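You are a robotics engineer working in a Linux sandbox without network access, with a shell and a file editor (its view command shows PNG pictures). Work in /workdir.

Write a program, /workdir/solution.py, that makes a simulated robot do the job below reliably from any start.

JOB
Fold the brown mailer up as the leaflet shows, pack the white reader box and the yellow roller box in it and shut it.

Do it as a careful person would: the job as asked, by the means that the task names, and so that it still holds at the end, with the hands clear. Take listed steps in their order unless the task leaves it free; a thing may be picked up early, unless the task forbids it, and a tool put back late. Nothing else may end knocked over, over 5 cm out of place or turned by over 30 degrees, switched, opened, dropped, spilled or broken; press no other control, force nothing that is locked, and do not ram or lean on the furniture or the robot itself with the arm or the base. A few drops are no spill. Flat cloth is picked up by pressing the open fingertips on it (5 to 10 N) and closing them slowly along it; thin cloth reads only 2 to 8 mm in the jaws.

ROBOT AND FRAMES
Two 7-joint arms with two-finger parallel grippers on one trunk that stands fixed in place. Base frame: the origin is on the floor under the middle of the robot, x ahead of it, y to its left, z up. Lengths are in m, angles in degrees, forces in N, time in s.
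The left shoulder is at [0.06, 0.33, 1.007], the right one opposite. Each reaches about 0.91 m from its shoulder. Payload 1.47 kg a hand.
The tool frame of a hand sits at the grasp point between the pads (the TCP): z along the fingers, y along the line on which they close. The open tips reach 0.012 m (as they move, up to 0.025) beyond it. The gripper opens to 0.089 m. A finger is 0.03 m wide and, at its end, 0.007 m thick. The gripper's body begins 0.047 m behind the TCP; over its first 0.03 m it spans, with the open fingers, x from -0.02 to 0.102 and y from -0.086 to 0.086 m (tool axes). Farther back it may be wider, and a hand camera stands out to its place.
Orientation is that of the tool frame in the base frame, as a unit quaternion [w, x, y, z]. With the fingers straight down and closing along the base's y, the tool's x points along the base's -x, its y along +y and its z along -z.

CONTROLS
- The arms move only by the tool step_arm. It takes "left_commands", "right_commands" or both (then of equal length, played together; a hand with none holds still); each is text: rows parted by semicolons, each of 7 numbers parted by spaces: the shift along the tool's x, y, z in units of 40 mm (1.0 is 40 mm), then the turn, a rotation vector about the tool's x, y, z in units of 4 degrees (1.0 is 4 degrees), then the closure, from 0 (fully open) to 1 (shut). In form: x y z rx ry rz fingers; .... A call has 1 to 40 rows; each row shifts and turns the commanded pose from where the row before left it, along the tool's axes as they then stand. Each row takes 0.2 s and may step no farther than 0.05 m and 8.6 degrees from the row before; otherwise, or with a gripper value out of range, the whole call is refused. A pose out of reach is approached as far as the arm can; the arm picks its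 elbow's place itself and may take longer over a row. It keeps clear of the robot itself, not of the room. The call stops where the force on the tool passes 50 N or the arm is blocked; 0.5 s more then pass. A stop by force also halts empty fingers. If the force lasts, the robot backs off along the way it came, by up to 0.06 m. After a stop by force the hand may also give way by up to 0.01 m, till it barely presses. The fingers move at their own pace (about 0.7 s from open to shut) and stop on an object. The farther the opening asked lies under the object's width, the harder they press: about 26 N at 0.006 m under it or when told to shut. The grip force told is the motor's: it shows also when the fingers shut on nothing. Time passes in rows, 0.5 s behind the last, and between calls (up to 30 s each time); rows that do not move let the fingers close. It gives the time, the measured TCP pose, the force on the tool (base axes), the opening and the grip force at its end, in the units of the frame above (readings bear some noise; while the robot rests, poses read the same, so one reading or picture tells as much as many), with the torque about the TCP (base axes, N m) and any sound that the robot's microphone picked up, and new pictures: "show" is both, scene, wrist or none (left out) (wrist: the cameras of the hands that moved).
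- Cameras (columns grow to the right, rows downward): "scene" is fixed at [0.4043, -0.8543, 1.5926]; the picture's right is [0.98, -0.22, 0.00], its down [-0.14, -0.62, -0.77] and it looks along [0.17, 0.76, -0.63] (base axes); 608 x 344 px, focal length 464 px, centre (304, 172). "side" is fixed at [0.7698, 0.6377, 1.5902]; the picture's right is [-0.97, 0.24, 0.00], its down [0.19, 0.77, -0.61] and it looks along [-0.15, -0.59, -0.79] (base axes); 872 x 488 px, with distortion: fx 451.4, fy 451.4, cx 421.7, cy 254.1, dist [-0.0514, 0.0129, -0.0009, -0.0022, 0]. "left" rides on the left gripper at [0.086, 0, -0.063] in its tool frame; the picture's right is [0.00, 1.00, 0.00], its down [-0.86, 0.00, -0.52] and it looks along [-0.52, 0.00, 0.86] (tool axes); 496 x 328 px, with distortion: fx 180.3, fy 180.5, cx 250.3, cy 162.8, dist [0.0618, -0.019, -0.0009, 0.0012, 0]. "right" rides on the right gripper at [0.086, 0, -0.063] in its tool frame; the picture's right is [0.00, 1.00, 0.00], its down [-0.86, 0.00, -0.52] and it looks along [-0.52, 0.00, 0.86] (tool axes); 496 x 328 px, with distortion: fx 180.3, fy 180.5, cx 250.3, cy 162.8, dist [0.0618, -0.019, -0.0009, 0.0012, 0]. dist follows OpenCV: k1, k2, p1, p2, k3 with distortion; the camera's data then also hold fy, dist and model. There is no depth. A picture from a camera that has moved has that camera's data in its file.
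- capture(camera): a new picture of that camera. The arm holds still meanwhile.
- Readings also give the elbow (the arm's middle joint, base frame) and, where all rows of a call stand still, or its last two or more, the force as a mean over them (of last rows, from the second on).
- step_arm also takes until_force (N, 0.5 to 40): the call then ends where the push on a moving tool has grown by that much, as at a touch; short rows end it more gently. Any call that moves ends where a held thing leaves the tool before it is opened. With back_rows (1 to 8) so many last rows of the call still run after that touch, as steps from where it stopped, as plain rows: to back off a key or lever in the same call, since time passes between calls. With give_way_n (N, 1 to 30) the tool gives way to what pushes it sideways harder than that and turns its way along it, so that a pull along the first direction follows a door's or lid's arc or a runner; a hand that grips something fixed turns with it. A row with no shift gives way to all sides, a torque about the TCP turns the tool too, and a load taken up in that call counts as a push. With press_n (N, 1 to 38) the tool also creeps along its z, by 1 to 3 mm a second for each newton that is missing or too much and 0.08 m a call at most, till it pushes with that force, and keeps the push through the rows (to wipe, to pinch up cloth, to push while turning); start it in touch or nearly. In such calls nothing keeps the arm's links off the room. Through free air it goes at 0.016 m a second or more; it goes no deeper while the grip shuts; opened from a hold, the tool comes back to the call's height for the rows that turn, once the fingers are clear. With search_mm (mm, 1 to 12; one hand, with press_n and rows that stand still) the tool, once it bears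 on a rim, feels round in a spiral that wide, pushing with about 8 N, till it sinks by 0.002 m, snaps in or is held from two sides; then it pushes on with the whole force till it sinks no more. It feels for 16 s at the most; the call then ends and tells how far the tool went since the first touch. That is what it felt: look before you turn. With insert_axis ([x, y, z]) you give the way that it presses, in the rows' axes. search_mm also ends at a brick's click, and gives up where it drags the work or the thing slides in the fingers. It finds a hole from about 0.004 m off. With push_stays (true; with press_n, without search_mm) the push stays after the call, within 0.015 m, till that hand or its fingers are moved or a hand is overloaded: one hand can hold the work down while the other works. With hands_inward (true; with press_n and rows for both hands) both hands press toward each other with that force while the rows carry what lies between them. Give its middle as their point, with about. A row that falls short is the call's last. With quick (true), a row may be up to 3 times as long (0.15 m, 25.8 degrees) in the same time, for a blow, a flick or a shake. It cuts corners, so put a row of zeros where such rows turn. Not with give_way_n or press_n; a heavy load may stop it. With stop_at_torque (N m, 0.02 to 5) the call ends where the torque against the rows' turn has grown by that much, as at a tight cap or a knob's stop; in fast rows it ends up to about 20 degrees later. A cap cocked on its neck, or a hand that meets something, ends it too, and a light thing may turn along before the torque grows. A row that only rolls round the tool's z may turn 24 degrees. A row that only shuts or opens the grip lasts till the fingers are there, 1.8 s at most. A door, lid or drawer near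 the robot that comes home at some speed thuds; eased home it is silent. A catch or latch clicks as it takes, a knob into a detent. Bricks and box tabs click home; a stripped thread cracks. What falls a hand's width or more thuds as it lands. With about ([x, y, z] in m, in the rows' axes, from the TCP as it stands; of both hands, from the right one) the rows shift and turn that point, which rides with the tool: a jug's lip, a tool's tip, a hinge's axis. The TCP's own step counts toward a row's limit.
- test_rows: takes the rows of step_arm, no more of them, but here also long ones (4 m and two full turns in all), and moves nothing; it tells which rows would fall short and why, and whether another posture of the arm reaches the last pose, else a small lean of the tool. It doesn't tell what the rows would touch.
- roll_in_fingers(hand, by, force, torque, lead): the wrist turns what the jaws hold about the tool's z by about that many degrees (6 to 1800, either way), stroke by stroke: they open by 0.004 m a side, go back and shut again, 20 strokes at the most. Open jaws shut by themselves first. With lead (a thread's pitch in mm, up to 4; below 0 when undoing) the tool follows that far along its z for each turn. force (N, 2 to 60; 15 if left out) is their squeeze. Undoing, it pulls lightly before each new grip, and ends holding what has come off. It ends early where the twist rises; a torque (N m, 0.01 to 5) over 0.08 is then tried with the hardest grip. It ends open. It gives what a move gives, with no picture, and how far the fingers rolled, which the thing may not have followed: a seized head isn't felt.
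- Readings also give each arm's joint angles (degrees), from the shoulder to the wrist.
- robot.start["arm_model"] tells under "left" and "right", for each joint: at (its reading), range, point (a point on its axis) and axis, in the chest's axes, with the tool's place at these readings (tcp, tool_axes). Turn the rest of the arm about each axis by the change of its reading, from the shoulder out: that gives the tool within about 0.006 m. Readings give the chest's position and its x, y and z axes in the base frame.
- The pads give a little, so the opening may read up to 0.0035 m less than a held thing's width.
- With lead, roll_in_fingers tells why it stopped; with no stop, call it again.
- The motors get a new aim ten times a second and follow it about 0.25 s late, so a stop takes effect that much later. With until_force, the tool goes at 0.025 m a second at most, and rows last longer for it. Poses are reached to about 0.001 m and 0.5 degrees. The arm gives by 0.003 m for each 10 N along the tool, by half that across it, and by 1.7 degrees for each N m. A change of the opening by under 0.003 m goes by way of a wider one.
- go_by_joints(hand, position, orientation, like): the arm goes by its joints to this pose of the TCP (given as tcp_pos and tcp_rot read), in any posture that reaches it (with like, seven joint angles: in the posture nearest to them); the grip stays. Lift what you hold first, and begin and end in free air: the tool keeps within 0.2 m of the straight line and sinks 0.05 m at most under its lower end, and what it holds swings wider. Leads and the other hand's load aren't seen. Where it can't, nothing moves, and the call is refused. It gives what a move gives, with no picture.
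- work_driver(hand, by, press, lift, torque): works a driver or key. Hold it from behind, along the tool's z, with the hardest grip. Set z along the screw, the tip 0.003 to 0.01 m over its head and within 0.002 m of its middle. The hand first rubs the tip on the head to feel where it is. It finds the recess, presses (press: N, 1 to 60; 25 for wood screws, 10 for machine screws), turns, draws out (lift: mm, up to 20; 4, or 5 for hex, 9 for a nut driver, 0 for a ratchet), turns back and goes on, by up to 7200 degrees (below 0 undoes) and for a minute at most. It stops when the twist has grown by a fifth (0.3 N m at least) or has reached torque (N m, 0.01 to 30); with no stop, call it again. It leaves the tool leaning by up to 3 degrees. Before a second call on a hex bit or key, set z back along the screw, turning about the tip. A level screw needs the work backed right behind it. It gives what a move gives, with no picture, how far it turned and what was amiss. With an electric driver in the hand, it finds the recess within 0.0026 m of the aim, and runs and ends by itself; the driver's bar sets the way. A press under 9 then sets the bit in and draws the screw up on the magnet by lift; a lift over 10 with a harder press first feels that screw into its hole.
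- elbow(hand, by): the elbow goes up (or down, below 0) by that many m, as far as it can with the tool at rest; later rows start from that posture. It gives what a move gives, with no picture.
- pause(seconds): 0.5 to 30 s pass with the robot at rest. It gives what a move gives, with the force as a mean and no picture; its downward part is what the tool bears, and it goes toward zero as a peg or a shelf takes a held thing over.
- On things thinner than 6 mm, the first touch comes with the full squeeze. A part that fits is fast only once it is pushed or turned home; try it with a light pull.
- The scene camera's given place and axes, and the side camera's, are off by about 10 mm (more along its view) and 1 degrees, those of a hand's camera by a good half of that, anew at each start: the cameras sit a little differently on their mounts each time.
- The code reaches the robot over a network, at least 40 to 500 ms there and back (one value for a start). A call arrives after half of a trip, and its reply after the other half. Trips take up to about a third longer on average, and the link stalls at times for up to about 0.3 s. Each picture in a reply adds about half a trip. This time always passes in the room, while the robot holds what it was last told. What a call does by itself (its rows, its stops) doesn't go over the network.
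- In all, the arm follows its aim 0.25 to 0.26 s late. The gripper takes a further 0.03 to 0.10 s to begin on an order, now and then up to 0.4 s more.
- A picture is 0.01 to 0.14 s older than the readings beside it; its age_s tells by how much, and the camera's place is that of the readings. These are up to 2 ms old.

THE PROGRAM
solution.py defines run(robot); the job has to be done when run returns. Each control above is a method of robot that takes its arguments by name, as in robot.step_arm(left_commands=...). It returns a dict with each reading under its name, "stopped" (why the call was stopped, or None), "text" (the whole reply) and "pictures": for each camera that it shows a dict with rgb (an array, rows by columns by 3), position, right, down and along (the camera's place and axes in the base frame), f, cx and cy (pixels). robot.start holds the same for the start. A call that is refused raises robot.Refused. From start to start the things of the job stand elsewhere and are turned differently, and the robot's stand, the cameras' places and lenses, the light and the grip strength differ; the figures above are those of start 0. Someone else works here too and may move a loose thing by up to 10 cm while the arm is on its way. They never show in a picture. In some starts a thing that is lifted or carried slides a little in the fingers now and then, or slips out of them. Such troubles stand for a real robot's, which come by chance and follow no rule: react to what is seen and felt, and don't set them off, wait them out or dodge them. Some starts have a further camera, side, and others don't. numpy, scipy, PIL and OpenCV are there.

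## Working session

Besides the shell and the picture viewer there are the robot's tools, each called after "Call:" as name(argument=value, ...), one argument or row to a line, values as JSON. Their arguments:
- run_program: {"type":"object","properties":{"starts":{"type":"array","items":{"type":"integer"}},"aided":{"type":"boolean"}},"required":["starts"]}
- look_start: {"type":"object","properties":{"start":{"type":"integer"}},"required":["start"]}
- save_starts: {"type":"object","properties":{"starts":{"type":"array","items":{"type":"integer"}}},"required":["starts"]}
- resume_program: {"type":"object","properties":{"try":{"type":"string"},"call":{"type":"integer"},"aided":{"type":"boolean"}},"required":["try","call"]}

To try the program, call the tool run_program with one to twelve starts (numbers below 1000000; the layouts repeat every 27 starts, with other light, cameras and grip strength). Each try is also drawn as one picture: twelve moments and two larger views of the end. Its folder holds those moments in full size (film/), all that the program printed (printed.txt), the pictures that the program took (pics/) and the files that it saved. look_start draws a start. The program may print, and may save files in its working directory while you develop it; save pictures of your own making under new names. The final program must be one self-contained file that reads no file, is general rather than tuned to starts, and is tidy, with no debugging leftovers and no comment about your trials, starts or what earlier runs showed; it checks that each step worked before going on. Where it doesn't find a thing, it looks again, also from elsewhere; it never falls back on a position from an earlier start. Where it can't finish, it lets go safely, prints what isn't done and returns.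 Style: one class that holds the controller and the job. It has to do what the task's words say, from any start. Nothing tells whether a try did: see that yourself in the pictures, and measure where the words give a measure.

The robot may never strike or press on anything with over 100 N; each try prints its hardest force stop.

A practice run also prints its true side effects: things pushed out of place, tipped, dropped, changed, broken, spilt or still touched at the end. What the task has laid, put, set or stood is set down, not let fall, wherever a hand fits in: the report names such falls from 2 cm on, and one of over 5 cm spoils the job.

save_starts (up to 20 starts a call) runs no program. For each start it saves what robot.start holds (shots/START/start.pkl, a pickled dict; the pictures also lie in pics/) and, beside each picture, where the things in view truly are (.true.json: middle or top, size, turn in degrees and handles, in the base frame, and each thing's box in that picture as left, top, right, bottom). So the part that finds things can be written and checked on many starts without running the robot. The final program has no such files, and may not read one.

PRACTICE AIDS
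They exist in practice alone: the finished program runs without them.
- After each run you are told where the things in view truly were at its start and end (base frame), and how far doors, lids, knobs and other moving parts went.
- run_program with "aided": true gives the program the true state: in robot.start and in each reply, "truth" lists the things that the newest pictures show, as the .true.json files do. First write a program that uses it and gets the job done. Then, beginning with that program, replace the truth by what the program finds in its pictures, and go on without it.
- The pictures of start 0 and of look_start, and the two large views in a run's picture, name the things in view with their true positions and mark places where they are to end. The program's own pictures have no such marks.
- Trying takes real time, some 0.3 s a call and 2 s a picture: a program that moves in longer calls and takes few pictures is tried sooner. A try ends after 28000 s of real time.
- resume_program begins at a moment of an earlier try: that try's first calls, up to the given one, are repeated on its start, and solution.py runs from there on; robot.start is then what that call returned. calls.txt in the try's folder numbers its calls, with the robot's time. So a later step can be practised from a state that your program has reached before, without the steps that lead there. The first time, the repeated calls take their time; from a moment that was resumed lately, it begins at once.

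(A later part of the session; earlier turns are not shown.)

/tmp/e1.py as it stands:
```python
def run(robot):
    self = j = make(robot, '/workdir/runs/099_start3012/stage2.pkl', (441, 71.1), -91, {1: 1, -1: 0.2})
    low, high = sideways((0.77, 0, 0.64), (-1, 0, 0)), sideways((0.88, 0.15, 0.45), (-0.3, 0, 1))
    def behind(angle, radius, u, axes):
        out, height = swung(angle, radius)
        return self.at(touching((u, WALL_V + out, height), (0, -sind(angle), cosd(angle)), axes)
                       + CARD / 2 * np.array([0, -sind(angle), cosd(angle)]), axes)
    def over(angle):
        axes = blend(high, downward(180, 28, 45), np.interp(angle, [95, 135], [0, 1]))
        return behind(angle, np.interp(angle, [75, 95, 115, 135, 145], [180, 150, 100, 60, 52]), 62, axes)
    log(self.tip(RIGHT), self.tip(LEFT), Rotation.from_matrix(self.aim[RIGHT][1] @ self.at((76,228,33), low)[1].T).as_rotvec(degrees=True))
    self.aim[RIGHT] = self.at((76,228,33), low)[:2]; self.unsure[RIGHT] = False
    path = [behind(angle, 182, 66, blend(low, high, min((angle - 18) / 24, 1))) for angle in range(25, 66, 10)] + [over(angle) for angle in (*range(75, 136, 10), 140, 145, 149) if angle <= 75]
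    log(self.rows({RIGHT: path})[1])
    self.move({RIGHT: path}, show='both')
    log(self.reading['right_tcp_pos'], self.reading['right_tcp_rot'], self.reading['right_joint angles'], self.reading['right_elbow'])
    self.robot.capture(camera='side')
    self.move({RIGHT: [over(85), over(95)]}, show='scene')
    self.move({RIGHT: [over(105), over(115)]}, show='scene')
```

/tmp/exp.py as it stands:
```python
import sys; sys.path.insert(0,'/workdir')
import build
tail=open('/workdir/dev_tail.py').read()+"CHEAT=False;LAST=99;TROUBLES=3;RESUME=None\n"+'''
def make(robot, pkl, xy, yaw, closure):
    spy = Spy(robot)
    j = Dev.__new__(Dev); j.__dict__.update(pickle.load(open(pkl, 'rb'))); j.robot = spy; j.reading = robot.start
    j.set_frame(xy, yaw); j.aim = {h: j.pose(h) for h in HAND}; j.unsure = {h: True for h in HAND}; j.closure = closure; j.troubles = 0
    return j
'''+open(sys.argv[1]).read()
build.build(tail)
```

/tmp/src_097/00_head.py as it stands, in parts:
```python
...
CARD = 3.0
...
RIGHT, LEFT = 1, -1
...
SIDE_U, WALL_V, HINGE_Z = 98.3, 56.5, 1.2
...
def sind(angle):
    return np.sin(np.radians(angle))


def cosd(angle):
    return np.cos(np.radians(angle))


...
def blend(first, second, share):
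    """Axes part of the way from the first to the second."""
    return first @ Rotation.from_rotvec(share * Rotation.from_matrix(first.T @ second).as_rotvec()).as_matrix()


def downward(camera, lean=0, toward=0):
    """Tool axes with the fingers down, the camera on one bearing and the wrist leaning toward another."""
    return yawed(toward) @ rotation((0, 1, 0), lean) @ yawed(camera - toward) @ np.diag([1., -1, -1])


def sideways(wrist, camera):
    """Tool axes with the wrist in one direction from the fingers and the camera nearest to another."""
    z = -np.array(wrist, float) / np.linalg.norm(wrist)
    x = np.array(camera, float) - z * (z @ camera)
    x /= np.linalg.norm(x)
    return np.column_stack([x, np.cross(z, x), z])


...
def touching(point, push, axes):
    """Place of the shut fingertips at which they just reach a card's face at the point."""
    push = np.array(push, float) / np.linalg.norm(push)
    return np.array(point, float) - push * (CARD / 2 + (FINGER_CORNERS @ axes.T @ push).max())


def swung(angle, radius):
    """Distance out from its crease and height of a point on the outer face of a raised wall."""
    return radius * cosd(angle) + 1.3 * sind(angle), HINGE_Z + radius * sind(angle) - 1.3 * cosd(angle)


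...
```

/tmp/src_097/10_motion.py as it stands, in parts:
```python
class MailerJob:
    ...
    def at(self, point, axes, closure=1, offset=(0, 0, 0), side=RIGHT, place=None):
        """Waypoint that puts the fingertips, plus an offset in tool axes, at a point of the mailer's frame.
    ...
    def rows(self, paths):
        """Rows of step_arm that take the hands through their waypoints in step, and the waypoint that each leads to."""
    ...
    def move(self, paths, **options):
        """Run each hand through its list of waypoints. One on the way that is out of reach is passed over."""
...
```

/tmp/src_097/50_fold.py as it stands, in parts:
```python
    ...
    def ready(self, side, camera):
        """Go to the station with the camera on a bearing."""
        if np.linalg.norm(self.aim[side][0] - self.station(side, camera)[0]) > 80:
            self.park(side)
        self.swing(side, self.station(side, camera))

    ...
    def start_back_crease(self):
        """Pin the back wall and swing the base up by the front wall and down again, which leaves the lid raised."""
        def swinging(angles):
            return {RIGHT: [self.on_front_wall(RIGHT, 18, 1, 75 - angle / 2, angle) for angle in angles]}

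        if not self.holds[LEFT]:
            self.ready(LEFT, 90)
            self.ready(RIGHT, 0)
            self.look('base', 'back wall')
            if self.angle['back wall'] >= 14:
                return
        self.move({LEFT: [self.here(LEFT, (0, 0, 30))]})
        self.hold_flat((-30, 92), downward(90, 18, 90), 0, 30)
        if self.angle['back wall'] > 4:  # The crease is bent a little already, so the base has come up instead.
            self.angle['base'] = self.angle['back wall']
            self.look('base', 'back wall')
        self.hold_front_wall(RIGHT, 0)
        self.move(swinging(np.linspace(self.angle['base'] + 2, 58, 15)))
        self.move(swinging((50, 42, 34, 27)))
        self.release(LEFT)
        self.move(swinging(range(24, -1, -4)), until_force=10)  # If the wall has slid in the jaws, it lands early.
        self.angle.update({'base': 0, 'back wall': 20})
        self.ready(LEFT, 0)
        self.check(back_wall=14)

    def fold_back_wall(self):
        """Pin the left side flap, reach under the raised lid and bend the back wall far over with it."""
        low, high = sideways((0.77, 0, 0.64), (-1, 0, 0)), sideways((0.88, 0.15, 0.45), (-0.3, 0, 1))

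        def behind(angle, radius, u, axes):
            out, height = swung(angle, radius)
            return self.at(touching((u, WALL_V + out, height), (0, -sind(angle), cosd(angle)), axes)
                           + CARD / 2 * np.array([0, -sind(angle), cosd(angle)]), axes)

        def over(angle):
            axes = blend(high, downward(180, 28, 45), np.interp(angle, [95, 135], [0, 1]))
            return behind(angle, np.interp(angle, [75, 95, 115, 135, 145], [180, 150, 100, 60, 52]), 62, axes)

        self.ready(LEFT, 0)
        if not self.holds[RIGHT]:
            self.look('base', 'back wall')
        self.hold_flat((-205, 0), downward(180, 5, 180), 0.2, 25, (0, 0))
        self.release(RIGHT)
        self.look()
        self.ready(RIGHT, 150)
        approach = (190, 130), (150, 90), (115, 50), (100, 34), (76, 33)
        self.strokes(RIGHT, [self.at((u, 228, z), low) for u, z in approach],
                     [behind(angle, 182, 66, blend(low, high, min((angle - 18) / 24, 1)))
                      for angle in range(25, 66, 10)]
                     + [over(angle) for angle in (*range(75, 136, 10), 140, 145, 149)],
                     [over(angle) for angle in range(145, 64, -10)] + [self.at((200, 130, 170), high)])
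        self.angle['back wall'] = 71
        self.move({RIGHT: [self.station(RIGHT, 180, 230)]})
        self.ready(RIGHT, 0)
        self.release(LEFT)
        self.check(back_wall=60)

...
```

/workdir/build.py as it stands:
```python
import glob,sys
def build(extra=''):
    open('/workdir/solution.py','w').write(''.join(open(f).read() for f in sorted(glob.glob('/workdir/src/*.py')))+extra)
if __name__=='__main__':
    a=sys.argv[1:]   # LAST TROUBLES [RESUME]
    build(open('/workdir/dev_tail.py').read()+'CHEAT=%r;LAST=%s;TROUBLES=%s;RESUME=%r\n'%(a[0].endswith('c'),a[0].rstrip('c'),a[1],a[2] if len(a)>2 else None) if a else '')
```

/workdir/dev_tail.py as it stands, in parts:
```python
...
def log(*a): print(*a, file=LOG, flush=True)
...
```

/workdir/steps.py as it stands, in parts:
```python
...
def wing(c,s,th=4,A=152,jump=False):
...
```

Call:
run_program(
  starts=[3013,3014,3016,3018,3039],
  aided=true,
)

```text
start 3013: the program ran to its end; ended at 134 s after 84 calls; force stops 0; side effects: spares back is still touched; spares left inner is still touched; picture: runs/112_start3013/film.png
truly, at the start (base frame, m): brown mailer middle [0.45, -0.04, 0.741], turned -103.0 degrees; white reader box middle [0.631, -0.291, 0.749], turned 25.0 degrees; brown mailer inside top [0.454, -0.041, 0.743], turned -103.0 degrees; yellow roller box middle [0.653, 0.212, 0.749], turned -100.0 degrees; brown mailer left inner wall middle [0.493, 0.151, 0.741], turned to 0.0 degrees (shut 90.0, open 0.0); brown mailer left wall top middle [0.486, 0.119, 0.741], turned to 0.0 degrees (shut 90.0, open 0.0); brown mailer left front ear middle [0.393, 0.096, 0.741], turned to -0.0 degrees (shut 90.0, open 0.0); brown mailer left outer wall middle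 [0.478, 0.086, 0.741], turned to -0.0 degrees (shut 90.0, open 0.0); red keypad box middle [0.418, 0.31, 0.749], turned -65.0 degrees; brown mailer right inner wall middle [0.408, -0.232, 0.741], turned to 0.0 degrees (shut 90.0, open 0.0); spare printer module middle [0.554, 0.304, 0.756], turned -80.0 degrees; brown mailer right wall top middle [0.415, -0.199, 0.741], turned to 0.0 degrees (shut 90.0, open 0.0); brown mailer left back ear middle [0.56, 0.058, 0.741], turned to 0.0 degrees (shut 90.0, open 0.0); brown mailer right outer wall middle [0.422, -0.166, 0.741], turned to -0.0 degrees (shut 90.0, open 0.0); green display box middle [0.471, -0.347, 0.749], turned -57.0 degrees; brown mailer right front ear middle [0.341, -0.139, 0.741], turned to -0.0 degrees (shut 90.0, open 0.0)
truly, at the end (base frame, m): brown mailer middle [0.453, -0.029, 0.741], turned -90.0 degrees; white reader box middle [0.631, -0.291, 0.749], turned 25.0 degrees; brown mailer inside top [0.457, -0.029, 0.743], turned -90.0 degrees; yellow roller box middle [0.653, 0.212, 0.749], turned -100.0 degrees; brown mailer left inner wall middle [0.454, 0.167, 0.741], turned to 0.1 degrees (shut 90.0, open 0.0); brown mailer left wall top middle [0.454, 0.134, 0.741], turned to -0.1 degrees (shut 90.0, open 0.0); brown mailer right back ear middle [0.488, -0.149, 0.762], turned to -4.4 degrees (shut 90.0, open 0.0); brown mailer right lid wing middle [0.42, -0.138, 0.816], turned to 0.4 degrees (shut 90.0, open 0.0); brown mailer left outer wall middle [0.454, 0.1, 0.742], turned to 0.0 degrees (shut 90.0, open 0.0); brown mailer back wall middle [0.486, -0.029, 0.761], turned to 139.3 degrees (shut 90.0, open 0.0); brown mailer right outer wall middle [0.453, -0.158, 0.742], turned to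 0.0 degrees (shut 90.0, open 0.0); brown mailer left back ear middle [0.489, 0.091, 0.762], turned to -4.6 degrees (shut 90.0, open 0.0); brown mailer lid middle [0.421, -0.029, 0.816], turned to 1.6 degrees (shut 90.0, open 0.0); brown mailer left front ear middle [0.385, 0.091, 0.768], turned to -7.8 degrees (shut 90.0, open 0.0); brown mailer right wall top middle [0.453, -0.192, 0.742], turned to -0.0 degrees (shut 90.0, open 0.0); brown mailer right front ear middle [0.384, -0.148, 0.768], turned to -7.8 degrees (shut 90.0, open 0.0)
truly, parts that move: brown mailer left inner wall turns from 90 (shut) to 0 (open) degrees: 0 at the start, -0.4 to 1.6 on the way, 0.1 at the end; brown mailer left wall top turns from 90 (shut) to 0 (open) degrees: 0 at the start, -0.1 to 2 on the way, -0.1 at the end; brown mailer left front ear turns from 90 (shut) to 0 (open) degrees: -0 at the start, -20.6 to -0 on the way, -7.8 at the end; brown mailer left outer wall turns from 90 (shut) to 0 (open) degrees: -0 at the start, -0 to 2.5 on the way, 0 at the end; brown mailer right inner wall turns from 90 (shut) to 0 (open) degrees: 0 at the start, 0 to 0 on the way, -0 at the end; brown mailer right wall top turns from 90 (shut) to 0 (open) degrees: 0 at the start, 0 to 0 on the way, -0 at the end; brown mailer left back ear turns from 90 (shut) to 0 (open) degrees: 0 at the start, -4.6 to 0.4 on the way, -4.6 at the end; brown mailer right outer wall turns from 90 (shut) to 0 (open) degrees: -0 at the start, -0 to 0.4 on the way, 0 at the end
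quit at 134.0

start 3014: the program ran to its end; ended at 173 s after 83 calls; force stops 0; side effects: spares back is still touched; spares left inner is still touched; picture: runs/112_start3014/film.png
truly, at the start (base frame, m): brown mailer middle [0.538, 0.066, 0.741], turned -116.0 degrees; white reader box middle [0.76, -0.212, 0.749], turned 151.0 degrees; brown mailer inside top [0.541, 0.064, 0.743], turned -116.0 degrees; yellow roller box middle [0.84, 0.272, 0.749], turned -24.0 degrees; red keypad box middle [0.472, 0.351, 0.749], turned -114.0 degrees; brown mailer left front ear middle [0.512, 0.211, 0.741], turned to -0.0 degrees (shut 90.0, open 0.0); brown mailer front wall middle [0.459, 0.103, 0.741], turned to 0.0 degrees (shut 90.0, open 0.0); brown mailer left outer wall middle [0.593, 0.182, 0.741], turned to -0.0 degrees (shut 90.0, open 0.0); brown mailer left wall top middle [0.608, 0.213, 0.741], turned to 0.0 degrees (shut 90.0, open 0.0); spare printer module middle [0.601, 0.367, 0.756], turned -69.0 degrees; brown mailer left inner wall middle [0.622, 0.243, 0.741], turned to 0.0 degrees (shut 90.0, open 0.0); brown mailer right front ear middle [0.409, -0.005, 0.741], turned to -0.0 degrees (shut 90.0, open 0.0); brown mailer left back ear middle [0.667, 0.137, 0.741], turned to 0.0 degrees (shut 90.0, open 0.0)
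truly, at the end (base frame, m): brown mailer middle [0.501, 0.069, 0.741], turned -99.0 degrees; white reader box middle [0.76, -0.212, 0.749], turned 151.0 degrees; brown mailer inside top [0.504, 0.069, 0.743], turned -99.0 degrees; yellow roller box middle [0.84, 0.272, 0.749], turned -24.0 degrees; brown mailer left inner wall middle [0.53, 0.263, 0.741], turned to 0.1 degrees (shut 90.0, open 0.0); brown mailer left wall top middle [0.525, 0.23, 0.741], turned to -0.2 degrees (shut 90.0, open 0.0); brown mailer right back ear middle [0.518, -0.054, 0.762], turned to -6.8 degrees (shut 90.0, open 0.0); brown mailer right lid wing middle [0.449, -0.034, 0.814], turned to 0.3 degrees (shut 90.0, open 0.0); brown mailer left outer wall middle [0.52, 0.197, 0.742], turned to 0.0 degrees (shut 90.0, open 0.0); brown mailer back wall middle [0.533, 0.064, 0.761], turned to 140.6 degrees (shut 90.0, open 0.0); brown mailer right outer wall middle [0.481, -0.058, 0.741], turned to 0.0 degrees (shut 90.0, open 0.0); brown mailer left back ear middle [0.554, 0.182, 0.762], turned to -6.9 degrees (shut 90.0, open 0.0); brown mailer lid middle [0.467, 0.075, 0.814], turned to 2.0 degrees (shut 90.0, open 0.0); red keypad box middle [0.472, 0.351, 0.749], turned -114.0 degrees; brown mailer left front ear middle [0.452, 0.198, 0.769], turned to -5.8 degrees (shut 90.0, open 0.0); brown mailer right front ear middle [0.416, -0.039, 0.769], turned to -5.8 degrees (shut 90.0, open 0.0)
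truly, parts that move: brown mailer left front ear turns from 90 (shut) to 0 (open) degrees: -0 at the start, -16.4 to -0 on the way, -5.8 at the end; brown mailer front wall turns from 90 (shut) to 0 (open) degrees: 0 at the start, -0.1 to 143.3 on the way, 73.3 at the end; brown mailer left outer wall turns from 90 (shut) to 0 (open) degrees: -0 at the start, -0.4 to 2.5 on the way, 0 at the end; brown mailer left wall top turns from 90 (shut) to 0 (open) degrees: 0 at the start, -0.2 to 2 on the way, -0.2 at the end; brown mailer left inner wall turns from 90 (shut) to 0 (open) degrees: 0 at the start, -0.1 to 1.8 on the way, 0.1 at the end; brown mailer right front ear turns from 90 (shut) to 0 (open) degrees: -0 at the start, -16.4 to -0 on the way, -5.8 at the end; brown mailer left back ear turns from 90 (shut) to 0 (open) degrees: 0 at the start, -6.9 to 0.3 on the way, -6.9 at the end; brown mailer right inner wall turns from 90 (shut) to 0 (open) degrees: 0 at the start, 0 to 0 on the way, -0 at the end
quit at 172.6

start 3016: the program ran to its end; ended at 158 s after 82 calls; force stops 0; side effects: spares back is still touched; spares left inner is still touched; picture: runs/112_start3016/film.png
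truly, at the start (base frame, m): brown mailer middle [0.536, 0.055, 0.741], turned -102.0 degrees; white reader box middle [0.74, -0.265, 0.749], turned -59.0 degrees; brown mailer inside top [0.54, 0.054, 0.743], turned -102.0 degrees; yellow roller box middle [0.785, 0.282, 0.749], turned -109.0 degrees; cover sheet middle [0.61, 0.62, 0.776], turned 0.0 degrees; sheet rest middle [0.61, 0.62, 0.757], turned 0.0 degrees; short divider middle [0.45, 0.92, 0.756], turned -90.0 degrees; short divider middle [0.48, 0.92, 0.756], turned -90.0 degrees; green display box middle [0.535, -0.299, 0.749], turned -108.0 degrees
truly, at the end (base frame, m): brown mailer middle [0.506, 0.051, 0.741], turned -90.0 degrees; white reader box middle [0.74, -0.265, 0.749], turned -59.0 degrees; brown mailer inside top [0.51, 0.051, 0.743], turned -90.0 degrees; yellow roller box middle [0.785, 0.282, 0.749], turned -109.0 degrees; brown mailer left inner wall middle [0.507, 0.247, 0.741], turned to 0.1 degrees (shut 90.0, open 0.0); brown mailer left wall top middle [0.506, 0.214, 0.741], turned to -0.2 degrees (shut 90.0, open 0.0); brown mailer right back ear middle [0.541, -0.069, 0.762], turned to -5.8 degrees (shut 90.0, open 0.0); brown mailer right lid wing middle [0.471, -0.058, 0.815], turned to 0.2 degrees (shut 90.0, open 0.0); brown mailer left outer wall middle [0.506, 0.18, 0.741], turned to -0.0 degrees (shut 90.0, open 0.0); brown mailer back wall middle [0.539, 0.051, 0.761], turned to 140.1 degrees (shut 90.0, open 0.0); brown mailer right outer wall middle [0.505, -0.078, 0.741], turned to 0.0 degrees (shut 90.0, open 0.0); brown mailer left back ear middle [0.542, 0.17, 0.762], turned to -6.0 degrees (shut 90.0, open 0.0); brown mailer lid middle [0.472, 0.051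, 0.814], turned to 2.0 degrees (shut 90.0, open 0.0); brown mailer left front ear middle [0.439, 0.171, 0.769], turned to -5.2 degrees (shut 90.0, open 0.0); brown mailer right front ear middle [0.438, -0.069, 0.769], turned to -5.2 degrees (shut 90.0, open 0.0); red keypad box middle [0.556, 0.357, 0.749], turned -105.0 degrees
truly, parts that move: brown mailer right inner wall turns from 90 (shut) to 0 (open) degrees: 0 at the start, 0 to 0 on the way, -0 at the end; brown mailer right wall top turns from 90 (shut) to 0 (open) degrees: 0 at the start, 0 to 0 on the way, -0 at the end; brown mailer right outer wall turns from 90 (shut) to 0 (open) degrees: -0 at the start, -0 to 0.2 on the way, 0 at the end; brown mailer right front ear turns from 90 (shut) to 0 (open) degrees: -0 at the start, -15.6 to -0 on the way, -5.2 at the end; brown mailer right back ear turns from 90 (shut) to 0 (open) degrees: 0 at the start, -5.8 to 0.1 on the way, -5.8 at the end; brown mailer right lid wing turns from 90 (shut) to 0 (open) degrees: 0 at the start, 0 to 0.2 on the way, 0.2 at the end; brown mailer front wall turns from 90 (shut) to 0 (open) degrees: 0 at the start, 0 to 143.3 on the way, 72.3 at the end; brown mailer back wall turns from 90 (shut) to 0 (open) degrees: -0 at the start, -0 to 140.1 on the way, 140.1 at the end
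quit at 157.9

start 3018: the program ran to its end; ended at 177 s after 84 calls; force stops 0; side effects: spares back is still touched; spares left inner is still touched; picture: runs/112_start3018/film.png
truly, at the start (base frame, m): brown mailer middle [0.459, 0.015, 0.741], turned -100.0 degrees; white reader box middle [0.54, -0.377, 0.749], turned 156.0 degrees; brown mailer inside top [0.463, 0.015, 0.743], turned -100.0 degrees; yellow roller box middle [0.611, 0.243, 0.749], turned -39.0 degrees; green display box middle [0.444, -0.296, 0.749], turned -114.0 degrees; blue battery middle [0.575, -0.187, 0.749], turned -74.0 degrees; brown mailer right inner wall middle [0.424, -0.178, 0.741], turned to 0.0 degrees (shut 90.0, open 0.0); brown mailer left front ear middle [0.396, 0.149, 0.741], turned to -0.0 degrees (shut 90.0, open 0.0); brown mailer right wall top middle [0.43, -0.145, 0.741], turned to 0.0 degrees (shut 90.0, open 0.0); red keypad box middle [0.395, 0.298, 0.749], turned -66.0 degrees; brown mailer left wall top middle [0.488, 0.176, 0.741], turned to 0.0 degrees (shut 90.0, open 0.0); brown mailer left inner wall middle [0.494, 0.208, 0.741], turned to 0.0 degrees (shut 90.0, open 0.0); brown mailer left outer wall middle [0.482, 0.142, 0.741], turned to -0.0 degrees (shut 90.0, open 0.0); brown mailer right back ear middle [0.522, -0.118, 0.741], turned to 0.0 degrees (shut 90.0, open 0.0); brown mailer right outer wall middle [0.436, -0.112, 0.741], turned to -0.0 degrees (shut 90.0, open 0.0); brown mailer right lid wing middle [0.61, -0.123, 0.741], turned to 0.0 degrees (shut 90.0, open 0.0)
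truly, at the end (base frame, m): brown mailer middle [0.443, 0.009, 0.741], turned -95.0 degrees; white reader box middle [0.54, -0.377, 0.749], turned 156.0 degrees; brown mailer inside top [0.447, 0.008, 0.743], turned -95.0 degrees; yellow roller box middle [0.611, 0.243, 0.749], turned -39.0 degrees; brown mailer left inner wall middle [0.46, 0.204, 0.741], turned to 0.1 degrees (shut 90.0, open 0.0); brown mailer left wall top middle [0.457, 0.171, 0.741], turned to -0.1 degrees (shut 90.0, open 0.0); brown mailer right back ear middle [0.469, -0.114, 0.762], turned to -7.0 degrees (shut 90.0, open 0.0); brown mailer right lid wing middle [0.399, -0.098, 0.814], turned to 0.3 degrees (shut 90.0, open 0.0); brown mailer left outer wall middle [0.454, 0.137, 0.742], turned to 0.0 degrees (shut 90.0, open 0.0); brown mailer back wall middle [0.476, 0.006, 0.761], turned to 140.5 degrees (shut 90.0, open 0.0); brown mailer right outer wall middle [0.432, -0.12, 0.741], turned to 0.0 degrees (shut 90.0, open 0.0); brown mailer left back ear middle [0.489, 0.125, 0.762], turned to -7.1 degrees (shut 90.0, open 0.0); brown mailer lid middle [0.409, 0.011, 0.814], turned to 2.0 degrees (shut 90.0, open 0.0); red keypad box middle [0.395, 0.298, 0.749], turned -66.0 degrees; brown mailer left front ear middle [0.387, 0.134, 0.769], turned to -4.6 degrees (shut 90.0, open 0.0); brown mailer left lid wing middle [0.418, 0.121, 0.814], turned to 0.9 degrees (shut 90.0, open 0.0)
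truly, parts that move: brown mailer right inner wall turns from 90 (shut) to 0 (open) degrees: 0 at the start, 0 to 0 on the way, -0 at the end; brown mailer left front ear turns from 90 (shut) to 0 (open) degrees: -0 at the start, -14.1 to -0 on the way, -4.6 at the end; brown mailer right wall top turns from 90 (shut) to 0 (open) degrees: 0 at the start, 0 to 0 on the way, -0 at the end; brown mailer left wall top turns from 90 (shut) to 0 (open) degrees: 0 at the start, -0.2 to 1.2 on the way, -0.1 at the end; brown mailer left inner wall turns from 90 (shut) to 0 (open) degrees: 0 at the start, 0 to 0.7 on the way, 0.1 at the end; brown mailer left outer wall turns from 90 (shut) to 0 (open) degrees: -0 at the start, -0.3 to 2.5 on the way, 0 at the end; brown mailer right back ear turns from 90 (shut) to 0 (open) degrees: 0 at the start, -7 to 0.1 on the way, -7 at the end; brown mailer right outer wall turns from 90 (shut) to 0 (open) degrees: -0 at the start, -0 to 0.1 on the way, 0 at the end
quit at 176.2

start 3039: the program ran to its end; ended at 145 s after 82 calls; force stops 0; side effects: spares back is still touched; spares left inner is still touched; picture: runs/112_start3039/film.png
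truly, at the start (base frame, m): brown mailer middle [0.482, 0.138, 0.741], turned -88.0 degrees; white reader box middle [0.618, -0.132, 0.749], turned -2.0 degrees; brown mailer inside top [0.486, 0.138, 0.743], turned -88.0 degrees; yellow roller box middle [0.704, 0.342, 0.749], turned -111.0 degrees; brown mailer right inner wall middle [0.49, -0.058, 0.741], turned to 0.0 degrees (shut 90.0, open 0.0); brown mailer right wall top middle [0.489, -0.025, 0.741], turned to 0.0 degrees (shut 90.0, open 0.0); blue battery middle [0.489, -0.214, 0.749], turned -124.0 degrees; brown mailer right outer wall middle [0.487, 0.009, 0.741], turned to -0.0 degrees (shut 90.0, open 0.0); green display box middle [0.381, -0.211, 0.749], turned -63.0 degrees; brown mailer right front ear middle [0.401, 0.015, 0.741], turned to -0.0 degrees (shut 90.0, open 0.0); brown mailer right back ear middle [0.573, 0.022, 0.741], turned to 0.0 degrees (shut 90.0, open 0.0); brown mailer front wall middle [0.395, 0.134, 0.741], turned to 0.0 degrees (shut 90.0, open 0.0); brown mailer right lid wing middle [0.659, 0.036, 0.741], turned to 0.0 degrees (shut 90.0, open 0.0); brown mailer back wall middle [0.569, 0.142, 0.741], turned to -0.0 degrees (shut 90.0, open 0.0); cover sheet middle [0.51, 0.72, 0.776], turned 0.0 degrees; sheet rest middle [0.51, 0.72, 0.757], turned 0.0 degrees
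truly, at the end (base frame, m): brown mailer middle [0.439, 0.075, 0.741], turned -91.0 degrees; white reader box middle [0.618, -0.132, 0.749], turned -2.0 degrees; brown mailer inside top [0.443, 0.075, 0.743], turned -91.0 degrees; yellow roller box middle [0.704, 0.342, 0.749], turned -111.0 degrees; brown mailer left inner wall middle [0.441, 0.271, 0.741], turned to 0.1 degrees (shut 90.0, open 0.0); brown mailer left wall top middle [0.44, 0.238, 0.741], turned to -0.1 degrees (shut 90.0, open 0.0); brown mailer right back ear middle [0.473, -0.045, 0.762], turned to -4.7 degrees (shut 90.0, open 0.0); brown mailer right lid wing middle [0.404, -0.034, 0.816], turned to 0.5 degrees (shut 90.0, open 0.0); brown mailer left outer wall middle [0.44, 0.204, 0.742], turned to 0.0 degrees (shut 90.0, open 0.0); brown mailer back wall middle [0.472, 0.074, 0.761], turned to 139.4 degrees (shut 90.0, open 0.0); brown mailer right outer wall middle [0.438, -0.054, 0.742], turned to 0.0 degrees (shut 90.0, open 0.0); brown mailer lid middle [0.406, 0.075, 0.816], turned to 1.8 degrees (shut 90.0, open 0.0); brown mailer left back ear middle [0.476, 0.194, 0.762], turned to -4.9 degrees (shut 90.0, open 0.0); brown mailer left front ear middle [0.373, 0.195, 0.769], turned to -3.4 degrees (shut 90.0, open 0.0); brown mailer right front ear middle [0.37, -0.044, 0.769], turned to -3.4 degrees (shut 90.0, open 0.0); brown mailer left lid wing middle [0.406, 0.184, 0.816], turned to 0.9 degrees (shut 90.0, open 0.0)
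truly, parts that move: brown mailer right inner wall turns from 90 (shut) to 0 (open) degrees: 0 at the start, 0 to 0 on the way, -0 at the end; brown mailer right wall top turns from 90 (shut) to 0 (open) degrees: 0 at the start, 0 to 0 on the way, -0 at the end; brown mailer right outer wall turns from 90 (shut) to 0 (open) degrees: -0 at the start, -0 to 0.4 on the way, 0 at the end; brown mailer right front ear turns from 90 (shut) to 0 (open) degrees: -0 at the start, -14 to -0 on the way, -3.4 at the end; brown mailer right back ear turns from 90 (shut) to 0 (open) degrees: 0 at the start, -4.7 to 0.1 on the way, -4.7 at the end; brown mailer front wall turns from 90 (shut) to 0 (open) degrees: 0 at the start, 0 to 142.5 on the way, 71.4 at the end; brown mailer right lid wing turns from 90 (shut) to 0 (open) degrees: 0 at the start, 0 to 0.5 on the way, 0.5 at the end; brown mailer back wall turns from 90 (shut) to 0 (open) degrees: -0 at the start, -0 to 139.4 on the way, 139.4 at the end
quit at 144.5
```

```bash
cd /workdir; grep FLEX runs/112*/log.txt
```

```text
runs/112_start3013/log.txt:FLEX [(6.0, 0.2), (8.3, 0.2), (9.3, 0.2), (9.5, 0.2), (7.4, 0.4), (6.5, 0.4), (1.6, 0.4)]
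runs/112_start3014/log.txt:FLEX [(6.2, 0.2), (8.3, 0.2), (9.2, 0.2), (9.2, 0.2), (7.1, 0.3), (6.4, 0.3), (2.0, 0.3)]
runs/112_start3016/log.txt:FLEX [(5.9, 0.2), (8.4, 0.2), (8.8, 0.2), (8.5, 0.2), (7.6, 0.2), (6.5, 0.2), (2.0, 0.2)]
runs/112_start3018/log.txt:FLEX [(5.8, 0.3), (8.3, 0.3), (8.7, 0.3), (8.5, 0.3), (7.8, 0.3), (6.4, 0.3), (2.0, 0.3)]
runs/112_start3039/log.txt:FLEX [(5.8, 0.3), (8.2, 0.3), (9.3, 0.3), (9.3, 0.3), (7.3, 0.5), (6.2, 0.5), (1.8, 0.5)]
```

```bash
cd /workdir; cat > /tmp/e0.py <<'E'
def run(robot):
    self = j = make(robot, '/workdir/runs/099_start3012/stage2.pkl', (441, YY), -91, {1: 1, -1: 0.2})
    low, high = sideways((0.77, 0, 0.64), (-1, 0, 0)), sideways((0.88, 0.15, 0.45), (-0.3, 0, 1))
    far = sideways((0.76, 0.52, 0.39), (-0.7, 0.8, 0.35))
    self.aim[RIGHT] = self.at((76,228,33), low, place=(441,71.1,-91))[:2]; self.unsure[RIGHT] = False
    def behind(angle):
        axes = low
        for later, span in ((high, (18, 42)), (far, (42, 70)), (downward(180, 28, 45), (90, 135))):
            axes = blend(axes, later, np.interp(angle, span, (0, 1)))
        radius = np.interp(angle, [45, 70, 95, 135, 145], [182, 122, 98, 60, 52])
        out, height = swung(angle, radius)
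        push = np.array([0, -sind(angle), cosd(angle)])
        return self.at(touching((np.interp(angle, [55, 75], [66, 62]), WALL_V + out, height), push, axes) + CARD / 2 * push, axes)
    for a in (25, 35, 45, 55, 60, 65, 70, *range(75, 136, 10), 140, 145, 149):
        self.move({RIGHT: [behind(a)]}, show='scene'); log(a, self.robot.T['brown mailer lid']['now'], self.robot.T['brown mailer right lid wing']['now'], self.reading['right_joint angles'])
E
sed 's/YY/69.5/' /tmp/e0.py > /tmp/e1.py; python /tmp/exp.py /tmp/e1.py; cat > /tmp/show.sh <<'E'
cd /workdir; d=$(ls -d runs/* | tail -1); echo $d; sed 's/L \[.*G[0-9]*,[0-9]*//' $d/log.txt | paste - - | sed 's/run:[0-9]*//; s/l[fb]e-[0-9]//g; s/l[iow][wt][0-9]//g; s/  */ /g' | cut -c1-150
E
```

```text
(no output)
```

Call:
resume_program(
  try="097_start3012",
  call=77,
  aided=true,
)

```text
start 3012: the program ran to its end; ended at 152 s after 17 calls; force stops 0; side effects: spares back is still touched; spares left inner is still touched; picture: runs/113_start3012/film.png
truly, at the start (base frame, m): brown mailer middle [0.482, 0.138, 0.741], turned -88.0 degrees; white reader box middle [0.618, -0.132, 0.749], turned -2.0 degrees; brown mailer inside top [0.486, 0.138, 0.743], turned -88.0 degrees; yellow roller box middle [0.704, 0.342, 0.749], turned -111.0 degrees; brown mailer right inner wall middle [0.49, -0.058, 0.741], turned to 0.0 degrees (shut 90.0, open 0.0); brown mailer right wall top middle [0.489, -0.025, 0.741], turned to 0.0 degrees (shut 90.0, open 0.0); brown mailer right outer wall middle [0.487, 0.009, 0.741], turned to -0.0 degrees (shut 90.0, open 0.0); brown mailer right front ear middle [0.401, 0.015, 0.741], turned to -0.0 degrees (shut 90.0, open 0.0); blue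 battery middle [0.489, -0.214, 0.749], turned -124.0 degrees; brown mailer right back ear middle [0.573, 0.022, 0.741], turned to 0.0 degrees (shut 90.0, open 0.0); green display box middle [0.381, -0.211, 0.749], turned -63.0 degrees; brown mailer left front ear middle [0.391, 0.254, 0.741], turned to -0.0 degrees (shut 90.0, open 0.0); brown mailer left outer wall middle [0.476, 0.267, 0.741], turned to -0.0 degrees (shut 90.0, open 0.0); brown mailer left wall top middle [0.475, 0.301, 0.741], turned to 0.0 degrees (shut 90.0, open 0.0); brown mailer left inner wall middle [0.473, 0.334, 0.741], turned to 0.0 degrees (shut 90.0, open 0.0); brown mailer front wall middle [0.395, 0.134, 0.741], turned to 0.0 degrees (shut 90.0, open 0.0)
truly, at the end (base frame, m): brown mailer middle [0.44, 0.073, 0.741], turned -91.0 degrees; white reader box middle [0.618, -0.132, 0.749], turned -2.0 degrees; brown mailer inside top [0.444, 0.073, 0.743], turned -91.0 degrees; yellow roller box middle [0.704, 0.342, 0.749], turned -111.0 degrees; brown mailer left inner wall middle [0.444, 0.269, 0.741], turned to 0.1 degrees (shut 90.0, open 0.0); brown mailer left wall top middle [0.443, 0.236, 0.741], turned to -0.1 degrees (shut 90.0, open 0.0); brown mailer right back ear middle [0.474, -0.047, 0.763], turned to -8.1 degrees (shut 90.0, open 0.0); brown mailer right lid wing middle [0.403, -0.035, 0.813], turned to 0.3 degrees (shut 90.0, open 0.0); brown mailer left outer wall middle [0.442, 0.202, 0.741], turned to -0.0 degrees (shut 90.0, open 0.0); brown mailer back wall middle [0.473, 0.073, 0.761], turned to 140.9 degrees (shut 90.0, open 0.0); brown mailer right outer wall middle [0.437, -0.056, 0.741], turned to 0.0 degrees (shut 90.0, open 0.0); brown mailer left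 back ear middle [0.478, 0.192, 0.763], turned to -8.1 degrees (shut 90.0, open 0.0); brown mailer lid middle [0.405, 0.074, 0.813], turned to 1.9 degrees (shut 90.0, open 0.0); brown mailer right front ear middle [0.371, -0.045, 0.769], turned to -0.6 degrees (shut 90.0, open 0.0); brown mailer right wall top middle [0.437, -0.09, 0.742], turned to -0.0 degrees (shut 90.0, open 0.0); brown mailer left front ear middle [0.376, 0.194, 0.769], turned to -0.5 degrees (shut 90.0, open 0.0)
truly, parts that move: brown mailer right inner wall turns from 90 (shut) to 0 (open) degrees: 0 at the start, 0 to 0 on the way, 0 at the end; brown mailer right wall top turns from 90 (shut) to 0 (open) degrees: 0 at the start, 0 to 0 on the way, -0 at the end; brown mailer right outer wall turns from 90 (shut) to 0 (open) degrees: -0 at the start, -0 to 0.1 on the way, 0 at the end; brown mailer right front ear turns from 90 (shut) to 0 (open) degrees: -0 at the start, -0.6 to -0 on the way, -0.6 at the end; brown mailer right back ear turns from 90 (shut) to 0 (open) degrees: 0 at the start, -8.1 to 0.1 on the way, -8.1 at the end; brown mailer left front ear turns from 90 (shut) to 0 (open) degrees: -0 at the start, -0.6 to -0 on the way, -0.5 at the end; brown mailer left outer wall turns from 90 (shut) to 0 (open) degrees: -0 at the start, -0 to 2.3 on the way, -0 at the end; brown mailer left wall top turns from 90 (shut) to 0 (open) degrees: 0 at the start, -0.2 to 1.5 on the way, -0.1 at the end
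```

```bash
bash /tmp/show.sh
```

```text
runs/113_start3012
 135.6 R [ 67. 230.3 59. ] 0 F[ 0.7 -0.9 0.7] bw24	25 0.4 0.2 [12.8, 50.1, 0.7, 80.7, 65.9, 59.7, -119.3]
 136.6 R [ 66. 217.3 86.9] 0 F[ 0.9 0.5 -0.3] lid2 bw30	35 2.0 0.2 [9.7, 48.9, 2.7, 80.8, 66.3, 66.1, -121.0]
 137.6 R [ 66. 198.1 114.6] 0 F[1. 1.3 0.1] lid4 bw37	45 3.7 0.2 [8.3, 47.4, 3.2, 80.4, 64.8, 72.8, -113.8]
 138.9 R [ 67. 157.6 120.2] 0 F[-0. 0.6 -0.4] lid6 bw48	55 6.5 0.3 [11.0, 46.1, -0.3, 80.6, 61.4, 80.9, -92.1]
 140.0 R [ 65.2 141.1 120.1] 0 F[0.2 1.3 0.2] lid7 bw54	60 7.0 0.3 [11.5, 46.9, -0.7, 79.5, 59.9, 84.5, -81.5]
 141.1 R [ 63.2 127.1 116.1] 0 F[-0.9 1.8 -0.6] lid7 bw58	65 7.3 0.3 [11.6, 49.4, -0.6, 76.8, 59.0, 88.8, -71.2]
 142.1 R [ 62.2 113.9 110.4] 0 F[-0.1 0.8 0.8] lid7 bw64	70 7.1 0.3 [11.5, 52.2, -0.5, 74.2, 58.4, 92.9, -61.2]
 143.0 R [ 62.2 102.3 109.8] 0 F[ 0.1 1.9 -0.7] lid7 bw70	75 7.1 0.3 [11.8, 49.8, -0.4, 78.5, 58.6, 91.7, -62.6]
 143.9 R [ 61.2 81.1 107.1] 0 F[-0.2 1.8 0. ] lid7 bw81 llw1	85 7.0 0.3 [12.5, 46.1, -0.2, 85.3, 58.9, 89.5, -64.9]
 144.8 R [62.2 61.4 98.6] 0 F[-1.2 0.9 1. ] lid6 bw92 llw1	95 5.9 0.3 [14.5, 42.5, -0.6, 90.2, 56.3, 86.2, -68.9]
 145.8 R [63.2 46.7 89.3] 0 F[-0. 1.2 0.5] lid5 bw102 llw1	105 4.9 0.3 [19.7, 38.2, -3.3, 94.2, 51.9, 81.3, -74.1]
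 146.9 R [63.2 33.4 77.5] 0 F[-0.1 1.6 1.9] lid4 bw113 llw1	115 4.4 0.3 [24.0, 34.3, -3.8, 98.4, 46.1, 74.7, -77.9]
 148.0 R [63.3 24.5 64.1] 0 F[0.7 1. 1.4] lid3 bw123 rfe-1	125 3.1 0.3 [28.5, 30.6, -4.2, 103.3, 40.6, 66.5, -80.8]
 149.1 R [63.5 19.6 49.3] 0 F[0.1 0.9 2.1] bw134 lid2 rfe-1	135 1.9 0.3 [32.9, 27.8, -4.5, 108.1, 35.1, 57.6, -82.9]
 149.9 R [62.7 18.9 45.3] 0 F[0.2 2.1 5.8] rbe-1 bw136 lid2 rfe-1	140 1.9 0.3 [32.9, 28.2, -4.3, 108.3, 35.4, 57.0, -83.2]
 150.8 R [62.8 20.3 40.6] 0 F[0.8 1.4 9.9] rbe-4 bw139 lid2 rfe-1	145 1.9 0.3 [32.7, 28.8, -4.1, 108.1, 35.6, 56.5, -83.6]
 151.7 R [62.2 19.4 38.9] 0 F[ 1.4 2.9 10.5] rbe-8 bw141 lid2 rfe-1	149 1.9 0.3 [32.8, 28.8, -4.0, 108.5, 35.7, 56.1, -83.7]
```

```bash
cd /workdir; python - <<'E'
exec(open('/tmp/ed1.py').read())
s=open('src/50_fold.py').read()
a=s.index('        """Pin the left side flap, reach under'); b=s.index("        self.ready(LEFT, 0)\n        if not self.holds[RIGHT]:")
s=s[:a]+'''        """Pin the left side flap, reach under the raised lid and bend the back wall far over with it.

        The lid's own crease bears little, so the finger slides toward it as soon as the hand fits behind the wing."""
        low, high = sideways((0.77, 0, 0.64), (-1, 0, 0)), sideways((0.88, 0.15, 0.45), (-0.3, 0, 1))
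        turns = (((18, 42), high), ((42, 70), sideways((0.76, 0.52, 0.39), (-0.7, 0.8, 0.35))),
                 ((90, 135), downward(180, 28, 45)))

        def behind(angle):
            axes, push = low, np.array([0, -sind(angle), cosd(angle)])
            for span, later in turns:
                axes = blend(axes, later, np.interp(angle, span, (0, 1)))
            out, height = swung(angle, np.interp(angle, [45, 70, 95, 135, 145], [182, 122, 98, 60, 52]))
            point = np.interp(angle, [55, 75], [66, 62]), WALL_V + out, height
            return self.at(touching(point, push, axes) + CARD / 2 * push, axes)

'''+s[b:]
a=s.index("                     [behind(angle, 182, 66,"); b=s.index("        self.angle['back wall'] = 71")
s=s[:a]+'''                     [behind(angle) for angle in (*range(25, 146, 5), 149)],
                     [behind(angle) for angle in range(145, 54, -10)] + [self.at((200, 130, 170), high)])
'''+s[b:]
open('src/50_fold.py','w').write(s)
E
cat > /tmp/e0.py <<'E'
def run(robot):
    self = j = make(robot, '/workdir/runs/099_start3012/stage2.pkl', (XX, YY), -91, {1: 1, -1: 0.2})
    low = sideways((0.77, 0, 0.64), (-1, 0, 0))
    self.aim[RIGHT] = self.at((76,228,33), low, place=(441,71.1,-91))[:2]; self.unsure[RIGHT] = False
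    def strokes(side, a, b, c):
        log(len(self.rows({side: b})[1]))
        for p in (b, c):
            self.move({side: p}, show='scene'); log([self.robot.T['brown mailer ' + n]['now'] for n in ('lid', 'right lid wing', 'back wall')])
        raise Quit
    self.strokes = strokes
    for n in ('ready', 'look', 'hold_flat', 'release'): setattr(self, n, lambda *a: None)
    try: self.fold_back_wall()
    except Quit: pass
E
sed 's/XX/441/; s/YY/71.1/' /tmp/e0.py > /tmp/e1.py; python /tmp/exp.py /tmp/e1.py
```

```text
(no output)
```

Call:
resume_program(
  try="097_start3012",
  call=77,
  aided=true,
)

```text
start 3012: the program ran to its end; ended at 147 s after 2 calls; force stops 0; side effects: spares left inner is still touched; picture: runs/114_start3012/film.png
truly, at the start (base frame, m): brown mailer middle [0.482, 0.138, 0.741], turned -88.0 degrees; white reader box middle [0.618, -0.132, 0.749], turned -2.0 degrees; brown mailer inside top [0.486, 0.138, 0.743], turned -88.0 degrees; yellow roller box middle [0.704, 0.342, 0.749], turned -111.0 degrees; brown mailer right inner wall middle [0.49, -0.058, 0.741], turned to 0.0 degrees (shut 90.0, open 0.0); brown mailer right wall top middle [0.489, -0.025, 0.741], turned to 0.0 degrees (shut 90.0, open 0.0); brown mailer right outer wall middle [0.487, 0.009, 0.741], turned to -0.0 degrees (shut 90.0, open 0.0); brown mailer right front ear middle [0.401, 0.015, 0.741], turned to -0.0 degrees (shut 90.0, open 0.0); blue battery middle [0.489, -0.214, 0.749], turned -124.0 degrees; brown mailer right back ear middle [0.573, 0.022, 0.741], turned to 0.0 degrees (shut 90.0, open 0.0); green display box middle [0.381, -0.211, 0.749], turned -63.0 degrees; brown mailer left front ear middle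 [0.391, 0.254, 0.741], turned to -0.0 degrees (shut 90.0, open 0.0); brown mailer left outer wall middle [0.476, 0.267, 0.741], turned to -0.0 degrees (shut 90.0, open 0.0); brown mailer left wall top middle [0.475, 0.301, 0.741], turned to 0.0 degrees (shut 90.0, open 0.0); brown mailer left inner wall middle [0.473, 0.334, 0.741], turned to 0.0 degrees (shut 90.0, open 0.0); brown mailer front wall middle [0.395, 0.134, 0.741], turned to 0.0 degrees (shut 90.0, open 0.0)
truly, at the end (base frame, m): brown mailer middle [0.44, 0.073, 0.742], turned -91.0 degrees; white reader box middle [0.618, -0.132, 0.749], turned -2.0 degrees; brown mailer inside top [0.444, 0.073, 0.743], turned -91.0 degrees; yellow roller box middle [0.704, 0.342, 0.749], turned -111.0 degrees; brown mailer left inner wall middle [0.444, 0.269, 0.741], turned to 0.1 degrees (shut 90.0, open 0.0); brown mailer left wall top middle [0.443, 0.236, 0.741], turned to -0.2 degrees (shut 90.0, open 0.0); brown mailer left outer wall middle [0.442, 0.202, 0.742], turned to 0.0 degrees (shut 90.0, open 0.0); brown mailer left front ear middle [0.376, 0.194, 0.769], turned to -0.5 degrees (shut 90.0, open 0.0); brown mailer left back ear middle [0.51, 0.192, 0.768], turned to -1.0 degrees (shut 90.0, open 0.0); brown mailer right lid wing middle [0.538, -0.038, 0.85], turned to 0.2 degrees (shut 90.0, open 0.0); red keypad box middle [0.375, 0.412, 0.749], turned -101.0 degrees; spare printer module middle [0.486, 0.434, 0.756], turned -91.0 degrees; brown mailer left lid wing middle [0.542, 0.181, 0.85], turned to 0.7 degrees (shut 90.0, open 0.0); brown mailer right back ear middle [0.506, -0.048, 0.768], turned to -1.0 degrees (shut 90.0, open 0.0); blue battery middle [0.489, -0.214, 0.749], turned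 -124.0 degrees; brown mailer front wall middle [0.373, 0.074, 0.77], turned to 70.5 degrees (shut 90.0, open 0.0)
truly, parts that move: brown mailer right inner wall turns from 90 (shut) to 0 (open) degrees: 0 at the start, 0 to 0 on the way, 0 at the end; brown mailer right wall top turns from 90 (shut) to 0 (open) degrees: 0 at the start, 0 to 0 on the way, -0 at the end; brown mailer right outer wall turns from 90 (shut) to 0 (open) degrees: -0 at the start, -0 to -0 on the way, 0 at the end; brown mailer right front ear turns from 90 (shut) to 0 (open) degrees: -0 at the start, -0.6 to -0 on the way, -0.6 at the end; brown mailer right back ear turns from 90 (shut) to 0 (open) degrees: 0 at the start, -3.9 to 0.1 on the way, -1 at the end; brown mailer left front ear turns from 90 (shut) to 0 (open) degrees: -0 at the start, -0.6 to -0 on the way, -0.5 at the end; brown mailer left outer wall turns from 90 (shut) to 0 (open) degrees: -0 at the start, -0 to -0 on the way, 0 at the end; brown mailer left wall top turns from 90 (shut) to 0 (open) degrees: 0 at the start, -0.2 to 0 on the way, -0.2 at the end
```

```bash
bash /tmp/show.sh; cd /workdir; sed 's/XX/435/; s/YY/67/' /tmp/e0.py > /tmp/e1.py; python /tmp/exp.py /tmp/e1.py
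```

```text
runs/114_start3012
31	 141.4 fold_back_wall:1084 R [61. 19.9 40.9] 0 F[-0.1 2.9 10.2] rbe-4 bw139 lid2 rfe-1
[1.8, 0.2, 139.0]	 146.4 fold_back_wall:1084 R [201.4 133.9 168. ] 0 F[0.2 1.5 0.3] llw1 rbe-1 fw70
[1.8, 0.2, 139.0]	
```

Call:
resume_program(
  try="097_start3012",
  call=77,
  aided=true,
)

```text
start 3012: the program ran to its end; ended at 147 s after 2 calls; force stops 0; side effects: spares left inner is still touched; picture: runs/115_start3012/film.png
truly, at the start (base frame, m): brown mailer middle [0.482, 0.138, 0.741], turned -88.0 degrees; white reader box middle [0.618, -0.132, 0.749], turned -2.0 degrees; brown mailer inside top [0.486, 0.138, 0.743], turned -88.0 degrees; yellow roller box middle [0.704, 0.342, 0.749], turned -111.0 degrees; brown mailer right inner wall middle [0.49, -0.058, 0.741], turned to 0.0 degrees (shut 90.0, open 0.0); brown mailer right wall top middle [0.489, -0.025, 0.741], turned to 0.0 degrees (shut 90.0, open 0.0); brown mailer right outer wall middle [0.487, 0.009, 0.741], turned to -0.0 degrees (shut 90.0, open 0.0); brown mailer right front ear middle [0.401, 0.015, 0.741], turned to -0.0 degrees (shut 90.0, open 0.0); blue battery middle [0.489, -0.214, 0.749], turned -124.0 degrees; brown mailer right back ear middle [0.573, 0.022, 0.741], turned to 0.0 degrees (shut 90.0, open 0.0); green display box middle [0.381, -0.211, 0.749], turned -63.0 degrees; brown mailer left front ear middle [0.391, 0.254, 0.741], turned to -0.0 degrees (shut 90.0, open 0.0); brown mailer left outer wall middle [0.476, 0.267, 0.741], turned to -0.0 degrees (shut 90.0, open 0.0); brown mailer left wall top middle [0.475, 0.301, 0.741], turned to 0.0 degrees (shut 90.0, open 0.0); brown mailer left inner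 wall middle [0.473, 0.334, 0.741], turned to 0.0 degrees (shut 90.0, open 0.0); brown mailer front wall middle [0.395, 0.134, 0.741], turned to 0.0 degrees (shut 90.0, open 0.0)
truly, at the end (base frame, m): brown mailer middle [0.44, 0.073, 0.742], turned -91.0 degrees; white reader box middle [0.618, -0.132, 0.749], turned -2.0 degrees; brown mailer inside top [0.444, 0.073, 0.743], turned -91.0 degrees; yellow roller box middle [0.704, 0.342, 0.749], turned -111.0 degrees; brown mailer left inner wall middle [0.444, 0.269, 0.741], turned to 0.1 degrees (shut 90.0, open 0.0); brown mailer left wall top middle [0.443, 0.236, 0.741], turned to -0.2 degrees (shut 90.0, open 0.0); brown mailer left outer wall middle [0.442, 0.202, 0.742], turned to 0.0 degrees (shut 90.0, open 0.0); brown mailer left back ear middle [0.509, 0.192, 0.769], turned to -0.9 degrees (shut 90.0, open 0.0); brown mailer left front ear middle [0.376, 0.194, 0.769], turned to -0.6 degrees (shut 90.0, open 0.0); brown mailer right lid wing middle [0.535, -0.038, 0.851], turned to 0.2 degrees (shut 90.0, open 0.0); red keypad box middle [0.375, 0.412, 0.749], turned -101.0 degrees; spare printer module middle [0.486, 0.434, 0.756], turned -91.0 degrees; brown mailer left lid wing middle [0.539, 0.181, 0.851], turned to 0.7 degrees (shut 90.0, open 0.0); blue battery middle [0.489, -0.214, 0.749], turned -124.0 degrees; brown mailer right back ear middle [0.504, -0.048, 0.769], turned to -0.9 degrees (shut 90.0, open 0.0); brown mailer back wall middle [0.507, 0.072, 0.77], turned to 68.9 degrees (shut 90.0, open 0.0)
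truly, parts that move: brown mailer right inner wall turns from 90 (shut) to 0 (open) degrees: 0 at the start, 0 to 0 on the way, 0 at the end; brown mailer right wall top turns from 90 (shut) to 0 (open) degrees: 0 at the start, 0 to 0 on the way, -0 at the end; brown mailer right outer wall turns from 90 (shut) to 0 (open) degrees: -0 at the start, -0 to -0 on the way, 0 at the end; brown mailer right front ear turns from 90 (shut) to 0 (open) degrees: -0 at the start, -0.6 to -0 on the way, -0.6 at the end; brown mailer right back ear turns from 90 (shut) to 0 (open) degrees: 0 at the start, -5.7 to 0.1 on the way, -0.9 at the end; brown mailer left front ear turns from 90 (shut) to 0 (open) degrees: -0 at the start, -0.6 to -0 on the way, -0.6 at the end; brown mailer left outer wall turns from 90 (shut) to 0 (open) degrees: -0 at the start, -0 to -0 on the way, 0 at the end; brown mailer left wall top turns from 90 (shut) to 0 (open) degrees: 0 at the start, -0.2 to 0 on the way, -0.2 at the end
```

```bash
bash /tmp/show.sh; cd /workdir; sed 's/XX/445/; s/YY/79/' /tmp/e0.py > /tmp/e1.py; python /tmp/exp.py /tmp/e1.py
```

```text
runs/115_start3012
31	 141.4 fold_back_wall:1084 R [60.9 21.4 42.9] 0 F[-0.5 4.6 12. ] rbe-6 bw140 lid2 rfe-1 
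[2.1, 0.2, 140.3]	 146.5 fold_back_wall:1084 R [201.2 133.4 167.4] 0 F[0.2 1.3 0.1] llw1 rbe-1 bw69
[2.1, 0.2, 68.9]	
```

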